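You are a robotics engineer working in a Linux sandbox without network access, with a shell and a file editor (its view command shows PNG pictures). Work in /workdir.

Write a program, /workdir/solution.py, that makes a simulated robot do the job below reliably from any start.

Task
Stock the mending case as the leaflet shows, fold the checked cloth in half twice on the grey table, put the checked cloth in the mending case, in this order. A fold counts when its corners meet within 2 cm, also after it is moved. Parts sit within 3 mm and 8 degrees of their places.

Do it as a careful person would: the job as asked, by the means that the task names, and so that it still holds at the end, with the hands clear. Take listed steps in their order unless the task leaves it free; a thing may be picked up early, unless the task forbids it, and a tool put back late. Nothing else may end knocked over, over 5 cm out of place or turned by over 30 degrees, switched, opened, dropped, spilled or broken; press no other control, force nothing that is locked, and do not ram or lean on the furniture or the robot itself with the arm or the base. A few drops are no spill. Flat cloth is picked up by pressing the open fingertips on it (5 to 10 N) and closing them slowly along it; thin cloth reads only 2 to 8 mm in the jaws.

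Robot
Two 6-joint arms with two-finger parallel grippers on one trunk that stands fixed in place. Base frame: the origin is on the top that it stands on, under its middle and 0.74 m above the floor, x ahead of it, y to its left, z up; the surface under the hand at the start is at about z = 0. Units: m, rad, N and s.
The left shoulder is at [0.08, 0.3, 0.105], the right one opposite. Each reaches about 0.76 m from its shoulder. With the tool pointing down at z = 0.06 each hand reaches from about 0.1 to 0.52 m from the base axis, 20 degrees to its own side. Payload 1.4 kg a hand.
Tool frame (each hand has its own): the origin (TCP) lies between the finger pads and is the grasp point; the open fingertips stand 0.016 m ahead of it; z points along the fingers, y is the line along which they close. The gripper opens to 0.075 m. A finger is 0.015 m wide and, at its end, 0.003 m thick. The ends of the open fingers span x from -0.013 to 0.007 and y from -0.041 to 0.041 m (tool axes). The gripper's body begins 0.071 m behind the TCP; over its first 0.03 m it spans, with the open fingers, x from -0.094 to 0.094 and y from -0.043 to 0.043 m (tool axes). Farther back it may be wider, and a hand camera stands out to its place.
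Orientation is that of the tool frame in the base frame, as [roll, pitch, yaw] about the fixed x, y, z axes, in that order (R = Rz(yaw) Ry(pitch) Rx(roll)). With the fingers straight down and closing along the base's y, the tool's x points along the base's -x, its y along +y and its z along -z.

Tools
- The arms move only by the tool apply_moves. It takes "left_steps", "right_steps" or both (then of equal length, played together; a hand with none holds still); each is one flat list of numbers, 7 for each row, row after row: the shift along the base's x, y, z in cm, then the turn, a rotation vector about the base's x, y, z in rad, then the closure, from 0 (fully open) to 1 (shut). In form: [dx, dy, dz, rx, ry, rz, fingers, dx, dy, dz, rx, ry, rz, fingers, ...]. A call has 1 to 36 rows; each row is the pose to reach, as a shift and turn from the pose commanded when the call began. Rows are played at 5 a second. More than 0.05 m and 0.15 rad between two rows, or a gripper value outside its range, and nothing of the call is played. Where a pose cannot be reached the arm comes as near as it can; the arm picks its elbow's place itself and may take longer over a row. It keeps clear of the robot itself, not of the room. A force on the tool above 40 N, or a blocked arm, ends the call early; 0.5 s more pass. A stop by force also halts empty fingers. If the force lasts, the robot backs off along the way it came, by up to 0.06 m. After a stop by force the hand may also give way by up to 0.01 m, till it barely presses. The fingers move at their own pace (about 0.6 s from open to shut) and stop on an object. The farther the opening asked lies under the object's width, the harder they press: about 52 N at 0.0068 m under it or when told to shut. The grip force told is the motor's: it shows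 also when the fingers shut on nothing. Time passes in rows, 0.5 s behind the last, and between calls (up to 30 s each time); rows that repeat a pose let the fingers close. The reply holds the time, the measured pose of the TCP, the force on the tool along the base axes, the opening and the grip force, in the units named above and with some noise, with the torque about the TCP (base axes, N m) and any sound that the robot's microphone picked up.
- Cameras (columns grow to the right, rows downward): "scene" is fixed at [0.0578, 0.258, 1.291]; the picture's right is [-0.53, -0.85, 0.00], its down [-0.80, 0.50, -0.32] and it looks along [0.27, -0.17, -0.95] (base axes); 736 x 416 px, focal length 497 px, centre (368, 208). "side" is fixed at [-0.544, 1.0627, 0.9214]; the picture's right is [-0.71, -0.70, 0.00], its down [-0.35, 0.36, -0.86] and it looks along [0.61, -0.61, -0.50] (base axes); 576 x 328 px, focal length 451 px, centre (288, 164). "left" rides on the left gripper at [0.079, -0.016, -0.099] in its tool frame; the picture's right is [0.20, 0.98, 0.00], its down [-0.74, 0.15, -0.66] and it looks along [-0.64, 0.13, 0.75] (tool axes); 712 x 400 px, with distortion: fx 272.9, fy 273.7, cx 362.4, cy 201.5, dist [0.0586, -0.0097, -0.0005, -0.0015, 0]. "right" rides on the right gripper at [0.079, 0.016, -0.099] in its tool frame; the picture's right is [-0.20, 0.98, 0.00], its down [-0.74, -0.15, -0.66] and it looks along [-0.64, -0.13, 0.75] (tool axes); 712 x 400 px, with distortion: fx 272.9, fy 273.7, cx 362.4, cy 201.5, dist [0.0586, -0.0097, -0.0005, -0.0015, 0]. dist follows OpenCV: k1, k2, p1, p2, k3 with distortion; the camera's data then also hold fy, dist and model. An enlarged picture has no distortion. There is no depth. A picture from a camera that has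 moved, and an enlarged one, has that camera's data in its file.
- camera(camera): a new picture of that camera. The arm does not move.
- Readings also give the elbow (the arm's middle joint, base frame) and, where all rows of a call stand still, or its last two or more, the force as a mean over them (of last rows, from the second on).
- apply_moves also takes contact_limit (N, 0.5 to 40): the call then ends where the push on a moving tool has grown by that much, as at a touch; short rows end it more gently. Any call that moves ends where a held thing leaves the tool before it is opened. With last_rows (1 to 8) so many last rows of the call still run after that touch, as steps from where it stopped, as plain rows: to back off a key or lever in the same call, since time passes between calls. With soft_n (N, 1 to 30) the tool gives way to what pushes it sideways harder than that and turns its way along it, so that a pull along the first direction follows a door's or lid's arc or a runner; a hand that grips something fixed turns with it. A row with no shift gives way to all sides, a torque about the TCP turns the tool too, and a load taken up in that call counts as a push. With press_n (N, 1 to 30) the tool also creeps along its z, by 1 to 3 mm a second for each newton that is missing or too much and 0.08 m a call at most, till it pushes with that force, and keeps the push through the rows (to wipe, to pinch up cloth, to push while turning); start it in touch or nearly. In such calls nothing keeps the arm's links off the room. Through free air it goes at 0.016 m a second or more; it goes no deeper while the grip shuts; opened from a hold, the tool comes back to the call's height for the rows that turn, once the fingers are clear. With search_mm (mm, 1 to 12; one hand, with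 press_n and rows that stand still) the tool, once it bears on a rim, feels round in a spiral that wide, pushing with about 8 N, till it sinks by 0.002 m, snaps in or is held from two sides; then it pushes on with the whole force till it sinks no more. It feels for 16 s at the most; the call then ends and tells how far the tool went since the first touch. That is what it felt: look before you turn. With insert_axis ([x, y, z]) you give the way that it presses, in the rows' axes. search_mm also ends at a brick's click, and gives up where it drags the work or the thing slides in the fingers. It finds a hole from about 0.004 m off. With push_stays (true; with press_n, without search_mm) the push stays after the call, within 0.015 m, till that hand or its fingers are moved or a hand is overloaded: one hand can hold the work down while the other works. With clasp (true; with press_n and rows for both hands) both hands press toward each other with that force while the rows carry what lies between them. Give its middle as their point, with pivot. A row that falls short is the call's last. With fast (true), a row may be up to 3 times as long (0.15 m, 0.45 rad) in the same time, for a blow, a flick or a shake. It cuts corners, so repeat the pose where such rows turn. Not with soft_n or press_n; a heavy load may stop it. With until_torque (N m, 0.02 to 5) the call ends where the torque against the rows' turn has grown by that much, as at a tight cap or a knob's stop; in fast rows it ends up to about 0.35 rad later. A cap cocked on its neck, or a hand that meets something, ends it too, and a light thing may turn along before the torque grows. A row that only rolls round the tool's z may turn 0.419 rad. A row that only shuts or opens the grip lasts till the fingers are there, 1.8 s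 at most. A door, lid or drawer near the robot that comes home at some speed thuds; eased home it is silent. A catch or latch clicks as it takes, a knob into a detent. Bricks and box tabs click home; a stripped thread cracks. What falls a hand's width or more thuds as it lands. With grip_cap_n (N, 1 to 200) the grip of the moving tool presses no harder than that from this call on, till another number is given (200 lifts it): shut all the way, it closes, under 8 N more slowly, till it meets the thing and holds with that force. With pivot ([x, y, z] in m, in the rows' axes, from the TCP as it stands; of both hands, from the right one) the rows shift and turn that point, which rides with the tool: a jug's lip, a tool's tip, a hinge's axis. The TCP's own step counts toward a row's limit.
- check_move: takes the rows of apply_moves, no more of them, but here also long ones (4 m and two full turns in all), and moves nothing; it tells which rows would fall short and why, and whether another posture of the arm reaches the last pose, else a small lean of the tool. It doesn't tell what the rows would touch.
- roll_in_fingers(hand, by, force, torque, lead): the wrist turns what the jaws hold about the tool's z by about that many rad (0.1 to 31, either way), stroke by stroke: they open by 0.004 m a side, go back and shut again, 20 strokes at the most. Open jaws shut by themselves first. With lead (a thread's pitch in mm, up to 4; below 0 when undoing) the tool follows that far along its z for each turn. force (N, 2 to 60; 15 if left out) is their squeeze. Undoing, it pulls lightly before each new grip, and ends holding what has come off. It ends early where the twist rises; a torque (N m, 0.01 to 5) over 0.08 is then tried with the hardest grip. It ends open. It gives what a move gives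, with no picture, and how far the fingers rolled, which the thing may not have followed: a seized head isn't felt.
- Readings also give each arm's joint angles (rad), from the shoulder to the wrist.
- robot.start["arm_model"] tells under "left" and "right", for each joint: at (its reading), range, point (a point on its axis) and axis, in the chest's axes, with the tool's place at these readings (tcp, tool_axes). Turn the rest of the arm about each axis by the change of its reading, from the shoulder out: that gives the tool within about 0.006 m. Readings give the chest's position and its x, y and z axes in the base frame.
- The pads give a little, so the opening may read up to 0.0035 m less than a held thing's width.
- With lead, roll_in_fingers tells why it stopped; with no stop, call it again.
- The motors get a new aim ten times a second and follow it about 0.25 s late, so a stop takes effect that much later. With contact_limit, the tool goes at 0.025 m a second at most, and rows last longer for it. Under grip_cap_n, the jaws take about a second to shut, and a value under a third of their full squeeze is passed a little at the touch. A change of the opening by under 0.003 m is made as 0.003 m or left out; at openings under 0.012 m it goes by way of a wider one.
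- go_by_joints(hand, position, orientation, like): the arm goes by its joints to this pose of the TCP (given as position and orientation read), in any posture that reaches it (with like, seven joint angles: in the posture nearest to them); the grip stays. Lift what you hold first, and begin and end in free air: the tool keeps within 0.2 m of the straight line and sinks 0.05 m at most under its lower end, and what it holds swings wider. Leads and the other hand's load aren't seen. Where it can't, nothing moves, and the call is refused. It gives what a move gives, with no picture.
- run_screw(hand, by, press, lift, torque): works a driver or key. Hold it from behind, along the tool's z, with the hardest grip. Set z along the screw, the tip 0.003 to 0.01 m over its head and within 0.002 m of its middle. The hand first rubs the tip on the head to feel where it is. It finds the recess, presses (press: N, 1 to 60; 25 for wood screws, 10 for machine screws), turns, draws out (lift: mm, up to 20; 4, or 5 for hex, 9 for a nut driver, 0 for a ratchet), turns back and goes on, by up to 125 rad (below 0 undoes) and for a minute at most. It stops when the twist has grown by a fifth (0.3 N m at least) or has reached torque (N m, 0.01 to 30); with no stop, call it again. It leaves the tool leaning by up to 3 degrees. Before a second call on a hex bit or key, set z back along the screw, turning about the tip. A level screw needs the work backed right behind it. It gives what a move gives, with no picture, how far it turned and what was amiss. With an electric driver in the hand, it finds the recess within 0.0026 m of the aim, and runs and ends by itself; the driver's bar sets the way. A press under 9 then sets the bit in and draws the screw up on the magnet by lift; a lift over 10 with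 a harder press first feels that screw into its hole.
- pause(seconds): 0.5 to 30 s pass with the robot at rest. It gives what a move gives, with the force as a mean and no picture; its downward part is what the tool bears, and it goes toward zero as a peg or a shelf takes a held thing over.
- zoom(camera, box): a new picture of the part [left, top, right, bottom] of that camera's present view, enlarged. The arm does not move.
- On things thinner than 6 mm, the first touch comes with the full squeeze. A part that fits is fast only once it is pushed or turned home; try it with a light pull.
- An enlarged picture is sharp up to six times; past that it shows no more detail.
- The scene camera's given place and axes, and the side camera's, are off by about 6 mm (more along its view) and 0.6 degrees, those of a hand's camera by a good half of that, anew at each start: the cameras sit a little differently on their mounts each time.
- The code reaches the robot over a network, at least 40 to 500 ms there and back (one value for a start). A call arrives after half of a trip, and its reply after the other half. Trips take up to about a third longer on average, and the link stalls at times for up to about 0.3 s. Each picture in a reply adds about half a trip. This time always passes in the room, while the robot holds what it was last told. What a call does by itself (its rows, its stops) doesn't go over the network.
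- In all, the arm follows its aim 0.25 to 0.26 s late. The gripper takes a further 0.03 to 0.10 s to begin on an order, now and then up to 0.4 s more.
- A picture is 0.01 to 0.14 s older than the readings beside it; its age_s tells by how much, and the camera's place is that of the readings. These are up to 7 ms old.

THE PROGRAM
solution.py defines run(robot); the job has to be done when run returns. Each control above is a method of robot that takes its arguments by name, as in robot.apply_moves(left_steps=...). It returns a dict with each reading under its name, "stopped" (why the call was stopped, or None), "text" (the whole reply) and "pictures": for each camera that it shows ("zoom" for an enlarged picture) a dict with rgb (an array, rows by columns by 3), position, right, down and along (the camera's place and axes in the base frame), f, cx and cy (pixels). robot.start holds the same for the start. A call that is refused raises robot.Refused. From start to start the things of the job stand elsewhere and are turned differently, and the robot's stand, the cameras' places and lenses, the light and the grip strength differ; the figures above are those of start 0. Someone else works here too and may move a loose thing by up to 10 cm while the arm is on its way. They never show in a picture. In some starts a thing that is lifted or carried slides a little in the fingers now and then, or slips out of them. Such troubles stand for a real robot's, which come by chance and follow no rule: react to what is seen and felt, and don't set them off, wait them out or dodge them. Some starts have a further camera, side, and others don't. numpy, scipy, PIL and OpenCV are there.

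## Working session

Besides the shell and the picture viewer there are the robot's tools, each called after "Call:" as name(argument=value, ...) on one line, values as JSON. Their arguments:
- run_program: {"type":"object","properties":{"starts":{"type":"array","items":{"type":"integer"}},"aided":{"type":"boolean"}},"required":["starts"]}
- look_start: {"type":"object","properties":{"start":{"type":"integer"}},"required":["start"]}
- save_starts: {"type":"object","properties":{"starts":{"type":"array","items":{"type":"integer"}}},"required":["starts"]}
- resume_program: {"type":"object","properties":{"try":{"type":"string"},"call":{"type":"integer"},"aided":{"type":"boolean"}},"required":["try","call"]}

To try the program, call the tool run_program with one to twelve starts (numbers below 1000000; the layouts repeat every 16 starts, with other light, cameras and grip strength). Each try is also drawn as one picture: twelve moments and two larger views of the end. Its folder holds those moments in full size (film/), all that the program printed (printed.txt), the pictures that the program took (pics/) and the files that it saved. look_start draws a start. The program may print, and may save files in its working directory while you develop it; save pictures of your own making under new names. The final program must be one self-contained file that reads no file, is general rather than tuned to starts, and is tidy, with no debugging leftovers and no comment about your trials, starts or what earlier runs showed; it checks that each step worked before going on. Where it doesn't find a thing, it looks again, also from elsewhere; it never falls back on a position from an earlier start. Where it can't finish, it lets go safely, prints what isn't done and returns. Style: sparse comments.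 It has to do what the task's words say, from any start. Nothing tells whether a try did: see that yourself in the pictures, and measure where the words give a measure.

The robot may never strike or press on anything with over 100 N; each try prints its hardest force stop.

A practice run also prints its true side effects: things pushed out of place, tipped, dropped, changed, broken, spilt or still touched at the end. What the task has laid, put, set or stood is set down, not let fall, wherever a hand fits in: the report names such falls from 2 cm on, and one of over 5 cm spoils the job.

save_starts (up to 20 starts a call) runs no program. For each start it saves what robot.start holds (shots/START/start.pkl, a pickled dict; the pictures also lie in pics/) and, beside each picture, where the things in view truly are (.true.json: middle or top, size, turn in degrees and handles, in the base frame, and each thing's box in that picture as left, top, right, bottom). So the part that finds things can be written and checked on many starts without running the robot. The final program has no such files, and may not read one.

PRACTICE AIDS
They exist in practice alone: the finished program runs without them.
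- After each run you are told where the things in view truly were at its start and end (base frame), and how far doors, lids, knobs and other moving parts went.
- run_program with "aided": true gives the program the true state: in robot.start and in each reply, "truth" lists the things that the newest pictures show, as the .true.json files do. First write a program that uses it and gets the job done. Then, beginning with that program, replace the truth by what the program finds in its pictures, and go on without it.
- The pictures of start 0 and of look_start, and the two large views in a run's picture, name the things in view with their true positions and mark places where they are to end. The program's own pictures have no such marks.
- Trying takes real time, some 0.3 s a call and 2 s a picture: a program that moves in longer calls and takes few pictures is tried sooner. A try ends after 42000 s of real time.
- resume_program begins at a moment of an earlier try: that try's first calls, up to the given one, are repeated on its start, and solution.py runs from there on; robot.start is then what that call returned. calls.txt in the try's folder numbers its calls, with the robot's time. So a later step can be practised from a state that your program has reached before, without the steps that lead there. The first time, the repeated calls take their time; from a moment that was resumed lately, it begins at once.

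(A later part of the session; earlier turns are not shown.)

View /workdir/v/a.png

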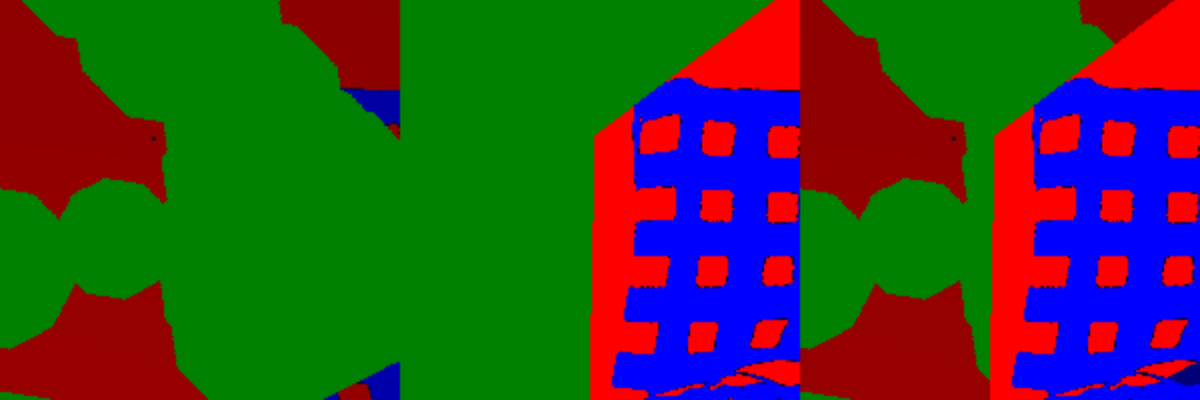

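```bash
cd /workdir && cat > e.py <<'E'
from ed import *
sub('7_cloth.py','''        self.track_lying_end(.05)
''','''        self.shift_corners(.04)
        self.track_lying_end(.05)
''')
sub('7_cloth.py','''        self.corners = {arm: corner + .045 * self.onward for arm, corner in self.corners.items()}
''','''        self.shift_corners(.045)
''')
sub('7_cloth.py','''    def square_up(self''','''    def shift_corners(self, onward):
        self.corners = {arm: corner + onward * self.onward for arm, corner in self.corners.items()}

    def square_up(self''')
sub('7_cloth.py','''        self.see_corners([right], -1, reach)
        turn''','''        with suppress(Trouble):
            self.see_corners([right], -1, reach)
        turn''')
sub('7_cloth.py','''            with suppress(Trouble):
                self.track_lying_end()
''','''            self.track_lying_end()
''')
sub('7_cloth.py','''        for arm in arms:
            arm.set_opening(.04)
            arm.travel(*arm.leaning([shifted(self.tool(arm, .05, .05), -.07 * (self.LAYERS - 1) * self.inward(arm))]))
''','''        self.rig.take_places({arm: shifted(self.tool(arm, .05, .05), -.07 * (self.LAYERS - 1) * self.inward(arm))
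                              for arm in arms}, .04)
''')
sub('7_cloth.py','''                for arm, way in ways.items():
                    arm.set_opening(0)
                    arm.travel(arm.raised(way[0], .05))
''','''                rig.take_places({arm: arm.raised(way[0], .05) for arm, way in ways.items()}, 0)
''')
sub('5_robot.py','''    def stand_aside(self, points, postures=RESTS):
        for arm in self.arms:''','''    def take_places(self, tools, opening):
        """Bring the hands to their poses. One that finds the other in its way goes last."""
        for arm in tools:
            arm.set_opening(opening)
        for arm in [arm for arm in tools if not arm.gets_to(*arm.leaning([tools[arm]]))]:
            arm.travel(*arm.leaning([tools[arm]]))

    def stand_aside(self, points, postures=RESTS):
        for arm in self.arms:''')
E
python3 e.py; cat f13.py; python3 f13.py '18[3-6]_' v
```

```text
"""f13.py REGEX [v]: corner offsets after fold 2 and at the end, and the best common shift"""
import sys,os,re,numpy as np
R=[];N=[]
def last(t):
    m=re.findall(r'@\S+ 3:(\S+) 2:(\S+) 1:(\S+) \| max (\d+)',re.findall(r'cloth .*max.*',t)[-1])
    if not m or not m[-1][0]: return None
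    d=np.array([[0,0,0]]+[[float(x) for x in w.split(',')] for w in m[-1][:3]]); return d-d[2:].mean(0)
M=lambda d:np.linalg.norm(d[...,:,None,:]-d[...,None,:,:],axis=-1).max((-1,-2))
for r in sorted(os.listdir('runs')):
    if not re.match(sys.argv[1],r) or not os.path.exists(f'runs/{r}/log.txt'): continue
    t=open(f'runs/{r}/log.txt').read()
    if 'STATE fold2' not in t: print(r,'no fold'); continue
    a=last(t[:t.index('STATE fold2')]); b=last(t) if 'overhang' in t else None
    if a is None or M(a)>33: print(r,'gross'); continue
    R.append([a,a*np.nan if b is None else b[:,[1,0,2]]*[-1,1,1]]); N.append(r)
R=np.array(R); np.set_printoptions(precision=1,suppress=True)
if len(sys.argv)>2:
  for n,r in zip(N,R): print(n.replace('_start','/'),*[' '.join(','.join('%d'%x for x in c) for c in d[:3].round())+' M%d |'%M(d) for d in r if not np.isnan(d).any()])
for k in (0,1):
    A=R[~np.isnan(R[:,k,0,0]),k]
    if len(A): print(len(A),'mean',*A.mean(0)[:3],'sd',*A.std(0)[:3],'M',*np.sort(M(A)).astype(int))
def loss(s):
    B=R.copy(); B[:,:,:2,:2]+=s; m=np.nanmax(M(B),1); return (1/(1+np.exp((20-m)/1.5))).mean()
S=[(x,y) for x in range(-8,9) for y in range(-8,9)]; s=min(S,key=loss); print('soft fail %.2f, with shift'%loss((0,0)),s,'%.2f'%loss(s))
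184_start405 no fold
185_start510 no fold
185_start517 gross
186_start400 no fold
186_start408 no fold
183/0 -21,4,8 -14,-1,2 -4,0,0 M26 | -14,12,9 -15,4,6 -5,2,0 M24 |
183/109 -4,2,12 -9,-2,8 -2,-2,0 M15 | 0,2,13 -8,2,11 -2,0,1 M16 |
183/13 -8,-2,11 -26,-3,1 2,-2,0 M27 | -12,-8,12 -26,6,4 0,-2,0 M27 |
183/401 6,-2,10 -2,-3,10 -2,-1,0 M13 | 9,-6,12 0,0,8 -4,0,0 M18 |
183/403 4,0,11 -6,4,7 -4,1,0 M13 | 6,3,12 -2,8,8 -4,2,0 M15 |
183/404 4,8,10 -2,0,14 -4,-2,0 M16 | 10,10,10 0,6,14 -6,0,0 M21 |
183/405 -4,2,8 -11,5,4 -1,1,0 M14 | -4,-2,6 -6,10,4 2,4,0 M15 |
183/406 -18,-2,9 -6,-6,6 -5,2,0 M24 | -16,2,14 -8,-2,8 -6,4,0 M25 |
183/410 0,0,8 -7,0,6 -4,0,0 M12 | 2,-8,7 -5,2,5 -3,2,0 M13 |
183/414 -15,7,6 -2,-4,11 -4,2,0 M21 | -7,6,7 -3,-2,12 -5,4,0 M17 |
183/415 -14,6,6 -23,1,4 2,0,0 M25 | -10,10,6 -18,12,4 2,1,1 M23 |
183/45 2,-2,12 0,-4,10 -4,0,0 M12 | 7,-1,12 0,-1,12 -4,2,0 M16 |
184/0 -3,12,14 -14,2,14 -4,0,0 M22 | -7,11,14 -14,8,12 -2,2,0 M22 |
184/109 2,1,8 -4,-1,8 -2,-3,0 M10 | 8,0,10 0,2,8 -2,0,1 M12 |
184/13 -2,5,8 -8,-1,10 0,0,0 M12 | 1,-2,11 -6,2,7 2,2,1 M12 |
184/401 -3,0,17 -4,22,6 -2,-2,1 M24 | -2,1,18 4,21,6 -4,1,0 M23 |
184/403 12,4,12 -4,0,12 0,-2,0 M18 | 8,-6,12 -4,6,6 2,1,0 M17 |
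184/404 -6,2,8 -10,-4,10 -2,-4,0 M17 | 0,-2,10 -9,-4,10 -4,-2,0 M17 |
184/406 -1,-13,18 -15,-6,5 -4,2,0 M23 | 3,-8,18 -11,2,7 -2,4,0 M22 |
184/410 -6,-4,5 -16,2,2 -3,0,0 M19 | -2,-6,8 -11,7,6 -2,2,0 M16 |
184/414 -4,3,12 -6,-3,10 -4,-1,0 M14 | 0,7,11 -6,4,9 -4,2,0 M15 |
184/415 -6,0,15 -7,0,14 -3,0,0 M17 | -2,0,14 -6,3,13 -4,1,0 M17 |
184/45 6,3,12 -2,-2,14 -5,-1,0 M16 | 12,2,12 0,2,12 -6,2,0 M21 |
185/511 -12,-2,13 -14,-10,-1 0,0,1 M18 | -16,-4,14 -20,-4,2 -2,0,0 M23 |
185/512 -4,7,10 -10,2,8 -1,-2,0 M14 | 8,3,8 -5,10,6 -3,0,1 M14 |
185/513 -1,6,10 -9,6,8 -2,-2,0 M14 | 2,6,10 -6,12,8 -4,0,0 M17 |
185/514 9,6,12 0,1,14 -5,-2,0 M20 | 14,2,13 4,4,13 -6,2,0 M23 |
185/515 -3,7,12 -13,1,12 -1,-1,0 M18 | -5,-2,17 -12,4,9 0,0,1 M18 |
185/516 8,6,10 0,-2,12 -5,-2,0 M17 | 12,2,10 2,1,10 -6,1,0 M20 |
185/518 -18,2,3 -18,-1,1 0,0,1 M19 | -18,5,2 -16,6,1 0,1,1 M18 |
185/519 4,-4,10 0,-6,9 -4,0,0 M13 | 8,-3,12 1,-3,10 -5,2,0 M17 |
185/520 14,-2,14 -6,0,10 -2,2,0 M20 | 8,-15,10 -4,2,6 1,3,0 M21 |
185/521 0,3,12 -5,1,12 -2,-2,0 M13 | 4,6,11 -4,4,11 -4,0,1 M14 |
186/0 6,-1,11 -8,-3,12 -2,-1,1 M16 | 10,3,14 -6,9,16 -2,1,0 M20 |
186/2 -1,2,11 3,-3,10 -4,1,0 M12 | 7,5,13 4,1,12 -5,2,0 M17 |
186/401 5,-8,15 -7,-8,9 -5,0,0 M19 | 12,-16,16 -6,-8,9 -6,2,0 M30 |
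186/403 1,-2,12 -3,-3,10 -3,-1,0 M12 | 1,2,12 -5,0,12 -3,1,0 M14 |
186/405 3,-6,10 -8,-5,4 -2,1,0 M13 | 2,-11,10 -10,-1,8 -2,2,0 M16 |
186/406 0,-2,10 -6,-4,6 -3,1,0 M11 | -8,-2,8 -9,-2,6 -2,2,0 M12 |
186/410 6,-5,8 -6,-3,6 -4,0,0 M13 | 6,-6,10 -6,1,6 -4,2,0 M16 |
186/45 3,1,12 -3,-7,12 -7,-1,0 M17 | 7,-7,11 -5,-7,10 -7,3,0 M20 |
186/6 -2,-4,11 -2,-8,10 -4,0,0 M13 | -3,-4,10 -4,-6,9 -4,2,0 M12 |
186/9 -3,-3,12 -18,0,6 -6,1,0 M24 | 2,2,14 -14,8,10 -6,2,0 M25 |
43 mean [-1.4  0.8 10.7] [-7.7 -1.3  8.3] [-2.8 -0.4  0.4] sd [7.7 4.7 2.9] [6.3 4.8 3.8] [1.9 1.4 0.3] M 10 11 12 12 12 12 12 13 13 13 13 13 13 13 14 14 14 14 15 16 16 16 17 17 17 17 18 18 18 19 19 19 20 20 21 22 23 24 24 24 25 26 27
43 mean [ 1.  -0.5 11.2] [-6.4  3.   8.5] [-3.   1.5  0.4] sd [8.2 6.4 3.1] [6.4 5.6 3.3] [2.5 1.3 0.4] M 12 12 12 12 13 14 14 14 15 15 15 16 16 16 16 16 17 17 17 17 17 17 17 18 18 18 20 20 20 21 21 21 22 22 23 23 23 23 24 25 25 27 30
soft fail 0.42, with shift (0, 0) 0.42
```

```bash
cd /workdir && grep -n "def dev_cloth" -A16 src/dev_hooks.py | cut -c1-260; ./lg 186_start401 | sed -n '/STATE fold2/,$p' | grep -v TIGHT | cut -c1-170
```

```text
51:def dev_cloth(tag):
52-    for c in D['truth']:
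53-        if c['name'] == 'checked cloth':
54-            C = np.array(c['own_corners']) * 1000; d = np.sort(norm(C[:, None] - C)[np.triu_indices(4, 1)]); d = d[d < 120]
55-            show = lambda v: ','.join(str(int(round(x))) for x in v)
56-            if len(d) == 2:
57-                text = ' '.join(f'{i}{j}:{show(C[j, :2] - C[i, :2])} z{show(C[[i, j], 2])}' for i in range(4) for j in range(i + 1, 4) if norm(C[i] - C[j]) < 120)
58-            elif len(d) == 6: text = f'@{show(C[:, :2].mean(0))} ' + ' '.join(f'{i}:{show(C[i] - C[0])}' for i in (3, 2, 1))
59-            else: text = ' '.join(map(show, C))
60-            dev('cloth', tag, '|', text, '| max', int(d.max(initial=0)), c['top_z'], c['lies_open'])
61-def true_corners(rig):
62-    for c in D['truth']:
63-        if c['name'] == 'mending case' and 'top' in c: D['tcase'] = np.array([c['top'][0] - .18, c['top'][1], 0])
64-    for c in D['truth']:
65-        if c['name'] == 'checked cloth' and 'tcase' in D: return apply(rig.room.case, np.array(c['own_corners']) - D['tcase'])
66-def dev_corner(arm, corner):
67-    C = true_corners(arm.rig)
211 282s STATE fold2
214 287s NOTE case moved 1.2933
224 310s slide [0.372 -0.0219 0. ] -1.6419 left [0.37 0.12 0.47 -0.06] expect sheet [413. -11.] -1.52 [177. 178.] 0.94
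227 315s cloth sheet [411. -7.] -1.45 [174. 182.] 0.93 | @320,66 3:0,12,-6 2:8,11,-15 1:8,0,-15 | max 20 0.02 0.29
236 330s slide [0.372 -0.0219 0. ] -0.1342 right [0.37 -0.04 0.33 -0.05] expect sheet [385. -18.] -1.54 [174. 182.] 0.93
239 333s cloth sheet [383. -22.] -1.58 [176. 179.] 0.94 | @300,61 3:1,12,-6 2:10,11,-15 1:8,1,-15 | max 21 0.02 0.28
239 333s STATE slid
240 333s NOTE case moved 2.6876
240 333s NOTE overhang 247.6
246 341s NOTE peak depth 48.0
251 350s cloth shut | @303,53 3:2,15,-5 2:10,14,-15 1:9,4,-15 | max 22 0.023 0.27
252 352s GAP 3.2
253 352s cloth lifted | @305,50 3:1,15,-6 2:9,14,-16 1:7,4,-16 | max 23 0.047 0.27
254 352s NOTE case moved 0.4091
254 352s NOTE pushed 0.0 False
256 356s NOTE case moved 0.3714
256 356s NOTE pushed 0.0 False
258 358s NOTE case moved 0.4486
258 358s NOTE pushed 0.0 False
260 360s NOTE case moved 0.6037
260 360s NOTE pushed 0.0 False
262 361s NOTE case moved 0.7299
262 361s NOTE pushed 0.0 False
264 364s NOTE case moved 0.7524
264 364s NOTE pushed 0.0 False
266 365s NOTE case moved 1.9154
266 365s NOTE pushed 0.0 False
268 367s NOTE case moved 1.704
268 367s NOTE pushed 0.0 False
270 369s NOTE case moved 1.7508
270 369s NOTE pushed 0.0 False
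272 371s cloth laid | @337,-220 3:7,19,-6 2:17,19,-16 1:13,6,-16 | max 30 0.035 0.26
272 371s GAP 3.2 room [0.013]
278 380s cloth sheet [415. -307.] 1.54 [176. 180.] 0.88 | @337,-220 3:8,18,-7 2:18,18,-16 1:14,5,-16 | max 30 0.041 0.27
279 380s NOTE case moved 1.1292
279 380s NOTE overhang -0.5316
279 380s END [0.2094 -0.2954 -0. ]
```

```bash
cd /workdir && cat > t153.py <<'E'
import sys,os,re,numpy as np
R=[];N=[]
def get(l):
    m=re.findall(r'@\S+ 3:(\S+) 2:(\S+) 1:(\S+) \| max (\d+)',l)
    d=np.array([[0,0,0]]+[[float(x) for x in w.split(',')] for w in m[-1][:3]]); return d-d[2:].mean(0)
M=lambda d:np.linalg.norm(d[...,:,None,:]-d[...,None,:,:],axis=-1).max((-1,-2))
for r in sorted(os.listdir('runs')):
    if not re.match(sys.argv[1],r) or not os.path.exists(f'runs/{r}/log.txt'): continue
    t=open(f'runs/{r}/log.txt').read()
    try:
        L=lambda s:re.findall(r'cloth .*max.*',s)[-1]
        st=[L(t[:t.index('STATE fold2')]),L(t[:t.index('STATE slid')])]+[re.findall('cloth '+k+'.*',t)[-1] for k in ('shut','lifted','laid')]+[L(t)]
        A=np.array([get(s) for s in st]); A[1:]=A[1:,:,[1,0,2]]*[-1,1,1]
    except Exception as e: continue
    if M(A).max()<34: R.append(A); N.append(r)
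R=np.array(R); np.set_printoptions(precision=1,suppress=True)
D=np.diff(R,axis=1)
print(len(R))
for k,n in enumerate('slid shut lifted laid end'.split()): print(n,'mean',*D[:,k].mean(0)[:3],'sd',*D[:,k].std(0)[:3],'dM %.1f'%(M(R[:,k+1])-M(R[:,k])).mean())
T=R[:,-1]-R[:,0]; print('all',*T.mean(0)[:3],'sd',*T.std(0)[:3])
print('pass',(M(R)<=20).mean(0))
E
python3 t153.py '1(7[0-9]|8[0-6])_'
```

```text
131
slid mean [-0.  -0.6  0. ] [-0.1  0.7 -0.2] [-0.   0.4  0. ] sd [1.4 1.8 0.6] [1.  1.7 0.5] [0.4 0.6 0.1] dM -0.2
shut mean [1.2 0.3 0.1] [0.4 0.3 0.3] [ 0. -0.  0.] sd [1.7 1.5 0.8] [0.8 0.9 0.9] [0.3 0.3 0.1] dM 0.3
lifted mean [0.3 0.7 0. ] [0.1 0.6 0.1] [0. 0. 0.] sd [1.1 1.1 0.5] [0.6 0.9 0.5] [0.3 0.3 0. ] dM 0.2
laid mean [ 0.2 -1.4  0.1] [ 0.9  1.7 -0.2] [0.1 1.4 0.1] sd [3.  3.4 1.6] [2.2 2.  2.1] [1.4 0.8 0.5] dM 0.4
end mean [ 0.5 -1.1  0.2] [ 0.2 -0.1  0. ] [-0.  -0.1  0. ] sd [1.4 1.7 0.9] [0.9 1.1 1.4] [0.4 0.4 0.3] dM 0.2
all [ 2.3 -2.   0.5] [1.4 3.2 0.1] [0.1 1.8 0.1] sd [3.6 5.2 1.8] [2.5 2.7 2.1] [1.5 0.9 0.4]
pass [0.7 0.7 0.7 0.7 0.7 0.7]
```

```bash
cd /workdir && for r in 183_start0 184_start0 185_start511 186_start0; do grep -n "np.add(self.INSETS\|TILT, LANDING\|SHORT, SKEW\|STRETCH = 2" runs/$r/solution.py | cut -c1-150; done; grep -h -B1 "STATE fold1" runs/18[3-6]_*/log.txt | grep cloth | sed 's/.*| 0/0/' | cut -c1-70 | awk '{print $1,$2,$3,$4,$7}' | paste - - - | column -t
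```

```text
2110:    SHORT, SKEW, ALONG = .016, .019, .009
2160:    LAYERS, INSETS, DEPTHS, SPLAYS, STRETCH = 2, (.028, .032), (.03, .0285), (.6, .55), .005
2162:    TILT, LANDING = .35, -.02
2231:        self.insets = dict(zip(self.arms, np.add(self.INSETS, [-.002, .002])))
2115:    SHORT, SKEW, ALONG = .016, .019, .009
2165:    LAYERS, INSETS, DEPTHS, SPLAYS, STRETCH = 2, (.028, .032), (.03, .0285), (.6, .55), .005
2167:    TILT, LANDING = .35, -.02
2238:        self.insets = dict(zip(self.arms, np.add(self.INSETS, [-.002, .002])))
2122:    SHORT, SKEW, ALONG = .016, .019, .009
2172:    LAYERS, INSETS, DEPTHS, SPLAYS, STRETCH = 2, (.028, .032), (.03, .0285), (.6, .55), .005
2174:    TILT, LANDING = .35, -.022
2244:        self.insets = dict(zip(self.arms, np.add(self.INSETS, [-.002, .002])))
2136:    SHORT, SKEW, ALONG = .016, .019, .009
2186:    LAYERS, INSETS, DEPTHS, SPLAYS, STRETCH = 2, (.028, .032), (.03, .0285), (.6, .55), .005
2188:    TILT, LANDING = .35, -.0225
2275:        self.insets = dict(zip(self.arms, np.add(self.INSETS, [-.002, .002])))bash: column: command not found
```

```bash
cd /workdir && grep -h -B1 "STATE fold1" runs/18[3-6]_*/log.txt | grep cloth | sed 's/.*| 0/0/' | python3 -c "
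import sys,re,numpy as np
A=np.array([[float(x) for x in re.findall(r'-?\d+',l.replace('03:','').replace('12:','').split('|')[0])] for l in sys.stdin if l.startswith('03:')])
print(len(A),A.mean(0).round(1),A.std(0).round(1)); print(np.sort(np.hypot(A[:,0],A[:,1])).round()); print(np.sort(np.hypot(A[:,4],A[:,5])).round())"; cat x/full.py; cat build.py
```

```text
47 [ -2.9 -12.6   1.    3.4  -4.3  -4.4   1.    2.6] [3.7 1.4 0.  1.2 4.  1.5 0.1 0.9]
[11. 12. 12. 12. 12. 12. 12. 12. 12. 12. 12. 12. 12. 13. 13. 13. 13. 13.
 13. 13. 13. 13. 13. 13. 13. 13. 13. 13. 14. 14. 14. 14. 14. 14. 14. 15.
 15. 15. 15. 15. 15. 15. 16. 16. 16. 16. 16.]
[ 3.  3.  3.  4.  4.  4.  4.  4.  4.  4.  4.  4.  4.  4.  4.  5.  5.  5.
  5.  5.  5.  5.  6.  6.  7.  7.  7.  8.  8.  8.  8.  8.  8.  8.  8.  8.
  9.  9.  9.  9. 10. 10. 11. 11. 11. 13. 19.]
T.update(now=1)
"""build.py final | build.py [main.py [state.pkl]]"""
import glob,sys,re,base64,zlib
src=''.join(open(f).read() for f in sorted(glob.glob('/workdir/src/[0-9]*.py')))
if sys.argv[1:]==['final']:
    src=''.join(l for l in src.splitlines(True) if not l.rstrip().endswith('#D'))
else:
    src+=open('/workdir/src/dev_hooks.py').read()
    for f in sys.argv[1:]:
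        if f.endswith('.pkl'): src+=f"\nimport base64,zlib\nSTATE=zlib.decompress(base64.b64decode({base64.b64encode(zlib.compress(open(f,'rb').read()))!r}))\n"
        else: src+='\n'+open(f).read()
compile(src,'solution.py','exec')
open('/workdir/solution.py','w').write(src); print(src.count('\n'),'lines')
```

```bash
cd /workdir && cat > e.py <<'E'
from ed import *
sub('7_cloth.py','.35, -.0225','.35, -.0212')
sub('7_cloth.py','= .016, .019, .009','= .015, .019, .009')
sub('7_cloth.py','    CHECK, LIFT = (.03','    PEEK, LIFT = (.03')
sub('7_cloth.py','[self.CHECK]','[self.PEEK]')
E
python3 e.py; python3 bx.py x/var.py x/c20.py && timeout 500 python3 -u mock.py 6 | grep -v TIGHT | cut -c1-150 | tail -22; python3 build.py x/full.py
```

```text
2758 lines
== 6
16 28s  slide [0.3   0.168 0.   ] -0.2 left right [0.33 0.34 0.29 0.29] [0.33 0.1  0.25 0.06] expect sheet [307. 173.] 0.02 [340. 340.] 0.93
68 150s  slide [0.2404 0.135  0.    ] -1.3508 left right [0.32 0.3  0.41 0.19] [0.32 0.06 0.18 0.14] expect sheet [296. 167.] -1.27 [166. 333.] 1.00
83 182s  slide [0.2404 0.135  0.    ] -0.0795 left right [0.41 0.2  0.36 0.16] [0.18 0.13 0.12 0.11] expect sheet [249. 139.] -1.34 [166. 333.] 1.00
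147 338s  slide [0.415  0.1332 0.    ] -1.5817 left [0.3  0.19 0.49 0.19] expect sheet [434. 149.] -1.52 [166. 166.] 1.00
155 354s  TROUBLE the folded cloth is not where it was seen [('persist', 2588), ('stow', 2561), ('draw_in', 2532), ('pinch_peak', 2493)]
170 379s  TROUBLE the folded cloth is not where it was seen [('persist', 2588), ('stow', 2561), ('draw_in', 2532), ('pinch_peak', 2493)]
181 397s  TROUBLE the folded cloth is not where it was seen [('persist', 2588), ('stow', 2561), ('draw_in', 2532), ('pinch_peak', 2493)]
192 414s  TROUBLE the folded cloth is not where it was seen [('persist', 2588), ('stow', 2561), ('draw_in', 2532), ('pinch_peak', 2493)]
203 431s  TROUBLE the folded cloth is not where it was seen [('persist', 2588), ('stow', 2561), ('draw_in', 2532), ('pinch_peak', 2493)]
205 431s  CRASH Trouble('the folded cloth is not where it was seen') [('run', 2757), ('persist', 2593), ('persist', 2588), ('stow', 2561), ('draw_in',
2725 lines
```

Call:
run_program(starts=[522,523,524,525,526,527,528,529,530,531,532,533], aided=true)

```text
start 522: the simulator could not run this start; take another

start 523: the simulator could not run this start; take another

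start 524: the simulator could not run this start; take another

start 525: the simulator could not run this start; take another

start 526: the simulator could not run this start; take another

start 527: the simulator could not run this start; take another

start 528: the simulator could not run this start; take another

start 529: the simulator could not run this start; take another

start 530: the simulator could not run this start; take another

start 531: the simulator could not run this start; take another

start 532: the simulator could not run this start; take another

start 533: the simulator could not run this start; take another
```

```bash
cd /workdir; df -h . | tail -1; du -sh runs; free -m | head -2; ls runs | tail -3; ls -d runs/187* 2>/dev/null; python3 -c "import solution; print('import ok')"
```

```text
/dev/vda        252G   35G   47G  43% /
32G	runs
               total        used        free      shared  buff/cache   available
Mem:            3984         424        2753          13        1102        3560
186_start45
186_start6
186_start9
import ok
```

Call:
run_program(starts=[534,535], aided=true)

```text
start 534: the program ran to its end; ended at 1278 s after 752 calls; force stops 0; side effects: none; picture: runs/188_start534/film.png
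truly, at the start (base frame, m): cotton spool middle [0.381, -0.362, 0.017], turned -148.0 degrees; cotton spool middle [0.199, -0.219, 0.017], turned 176.0 degrees; cotton spool middle [0.358, -0.48, 0.017], turned -150.0 degrees; cotton spool middle [0.137, -0.377, 0.017], turned 28.0 degrees; cotton spool middle [0.444, -0.449, 0.017], turned 179.0 degrees; pin pot middle [0.237, -0.303, 0.013], turned 19.0 degrees; thimble middle [0.129, -0.243, 0.011], turned -41.0 degrees; needle tube middle [0.496, -0.3, 0.031], turned -67.0 degrees; tape measure middle [0.555, -0.318, 0.008], turned -37.0 degrees; checked cloth middle [0.4, 0.235, 0.001], its own corners [[0.222, 0.401, 0.002], [0.237, 0.067, 0.001], [0.569, 0.076, 0.001], [0.554, 0.409, 0.001]], 100% lying open; grey table top [0.348, 0.08, 0.0], turned -90.0 degrees; mending case top [0.441, -0.142, 0.005], turned -90.0 degrees; mending case middle [0.398, -0.142, 0.017], turned -90.0 degrees; mending kit leaflet middle [0.666, 0.253, 0.143], turned -89.0 degrees
truly, at the end (base frame, m): cotton spool middle [0.261, -0.052, 0.028], turned -57.0 degrees; cotton spool middle [0.261, -0.097, 0.028], turned -115.0 degrees; cotton spool middle [0.262, -0.142, 0.028], turned 179.0 degrees; cotton spool middle [0.261, -0.186, 0.028], turned 36.0 degrees; cotton spool middle [0.261, -0.232, 0.028], turned -140.0 degrees; pin pot middle [0.302, -0.158, 0.018], turned 52.0 degrees; thimble middle [0.304, -0.052, 0.022], turned 99.0 degrees; needle tube middle [0.303, -0.1, 0.036], turned -13.0 degrees; tape measure middle [0.302, -0.226, 0.013], turned -34.0 degrees; checked cloth middle [0.44, -0.144, 0.012], its own corners [[0.37, -0.066, 0.018], [0.356, -0.075, 0.006], [0.359, -0.075, 0.008], [0.369, -0.059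, 0.018]], 25% lying open; grey table top [0.348, 0.08, 0.0], turned -90.0 degrees; mending case top [0.441, -0.142, 0.005], turned -90.0 degrees; mending case middle [0.398, -0.142, 0.017], turned -90.0 degrees; mending kit leaflet middle [0.666, 0.253, 0.143], turned -89.0 degrees
Done.

start 535: the program ran to its end; ended at 1076 s after 735 calls; force stops 0; side effects: none; picture: runs/188_start535/film.png
truly, at the start (base frame, m): cotton spool middle [0.441, -0.6, 0.017], turned -95.0 degrees; cotton spool middle [0.147, -0.521, 0.017], turned 120.0 degrees; cotton spool middle [0.236, -0.677, 0.017], turned 146.0 degrees; cotton spool middle [0.244, -0.601, 0.017], turned -98.0 degrees; cotton spool middle [0.414, -0.747, 0.017], turned 89.0 degrees; pin pot middle [0.501, -0.676, 0.013], turned -132.0 degrees; thimble middle [0.056, -0.623, 0.011], turned -115.0 degrees; needle tube middle [0.384, -0.668, 0.031], turned -120.0 degrees; tape measure middle [0.061, -0.472, 0.008], turned 27.0 degrees; checked cloth middle [0.305, -0.073, 0.001], its own corners [[0.126, 0.091, 0.002], [0.143, -0.242, 0.001], [0.476, -0.231, 0.001], [0.458, 0.102, 0.001]], 100% lying open; grey table top [0.298, -0.17, 0.0], turned -90.0 degrees; mending case top [0.391, -0.392, 0.005], turned -90.0 degrees; mending case middle [0.348, -0.392, 0.017], turned -90.0 degrees; mending kit leaflet middle [0.61, -0.077, 0.143], turned -88.0 degrees
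truly, at the end (base frame, m): cotton spool middle [0.211, -0.302, 0.028], turned -133.0 degrees; cotton spool middle [0.211, -0.347, 0.028], turned -101.0 degrees; cotton spool middle [0.211, -0.392, 0.028], turned 161.0 degrees; cotton spool middle [0.211, -0.437, 0.028], turned -128.0 degrees; cotton spool middle [0.211, -0.482, 0.028], turned 158.0 degrees; pin pot middle [0.252, -0.407, 0.018], turned -72.0 degrees; thimble middle [0.253, -0.301, 0.022], turned -35.0 degrees; needle tube middle [0.253, -0.35, 0.036], turned -114.0 degrees; tape measure middle [0.253, -0.476, 0.013], turned -18.0 degrees; checked cloth middle [0.4, -0.387, 0.01], its own corners [[0.319, -0.31, 0.017], [0.319, -0.318, 0.006], [0.32, -0.311, 0.006], [0.324, -0.301, 0.015]], 27% lying open; grey table top [0.298, -0.17, 0.0], turned -90.0 degrees; mending case top [0.391, -0.392, 0.005], turned -90.0 degrees; mending case middle [0.348, -0.392, 0.017], turned -90.0 degrees
Done.
```

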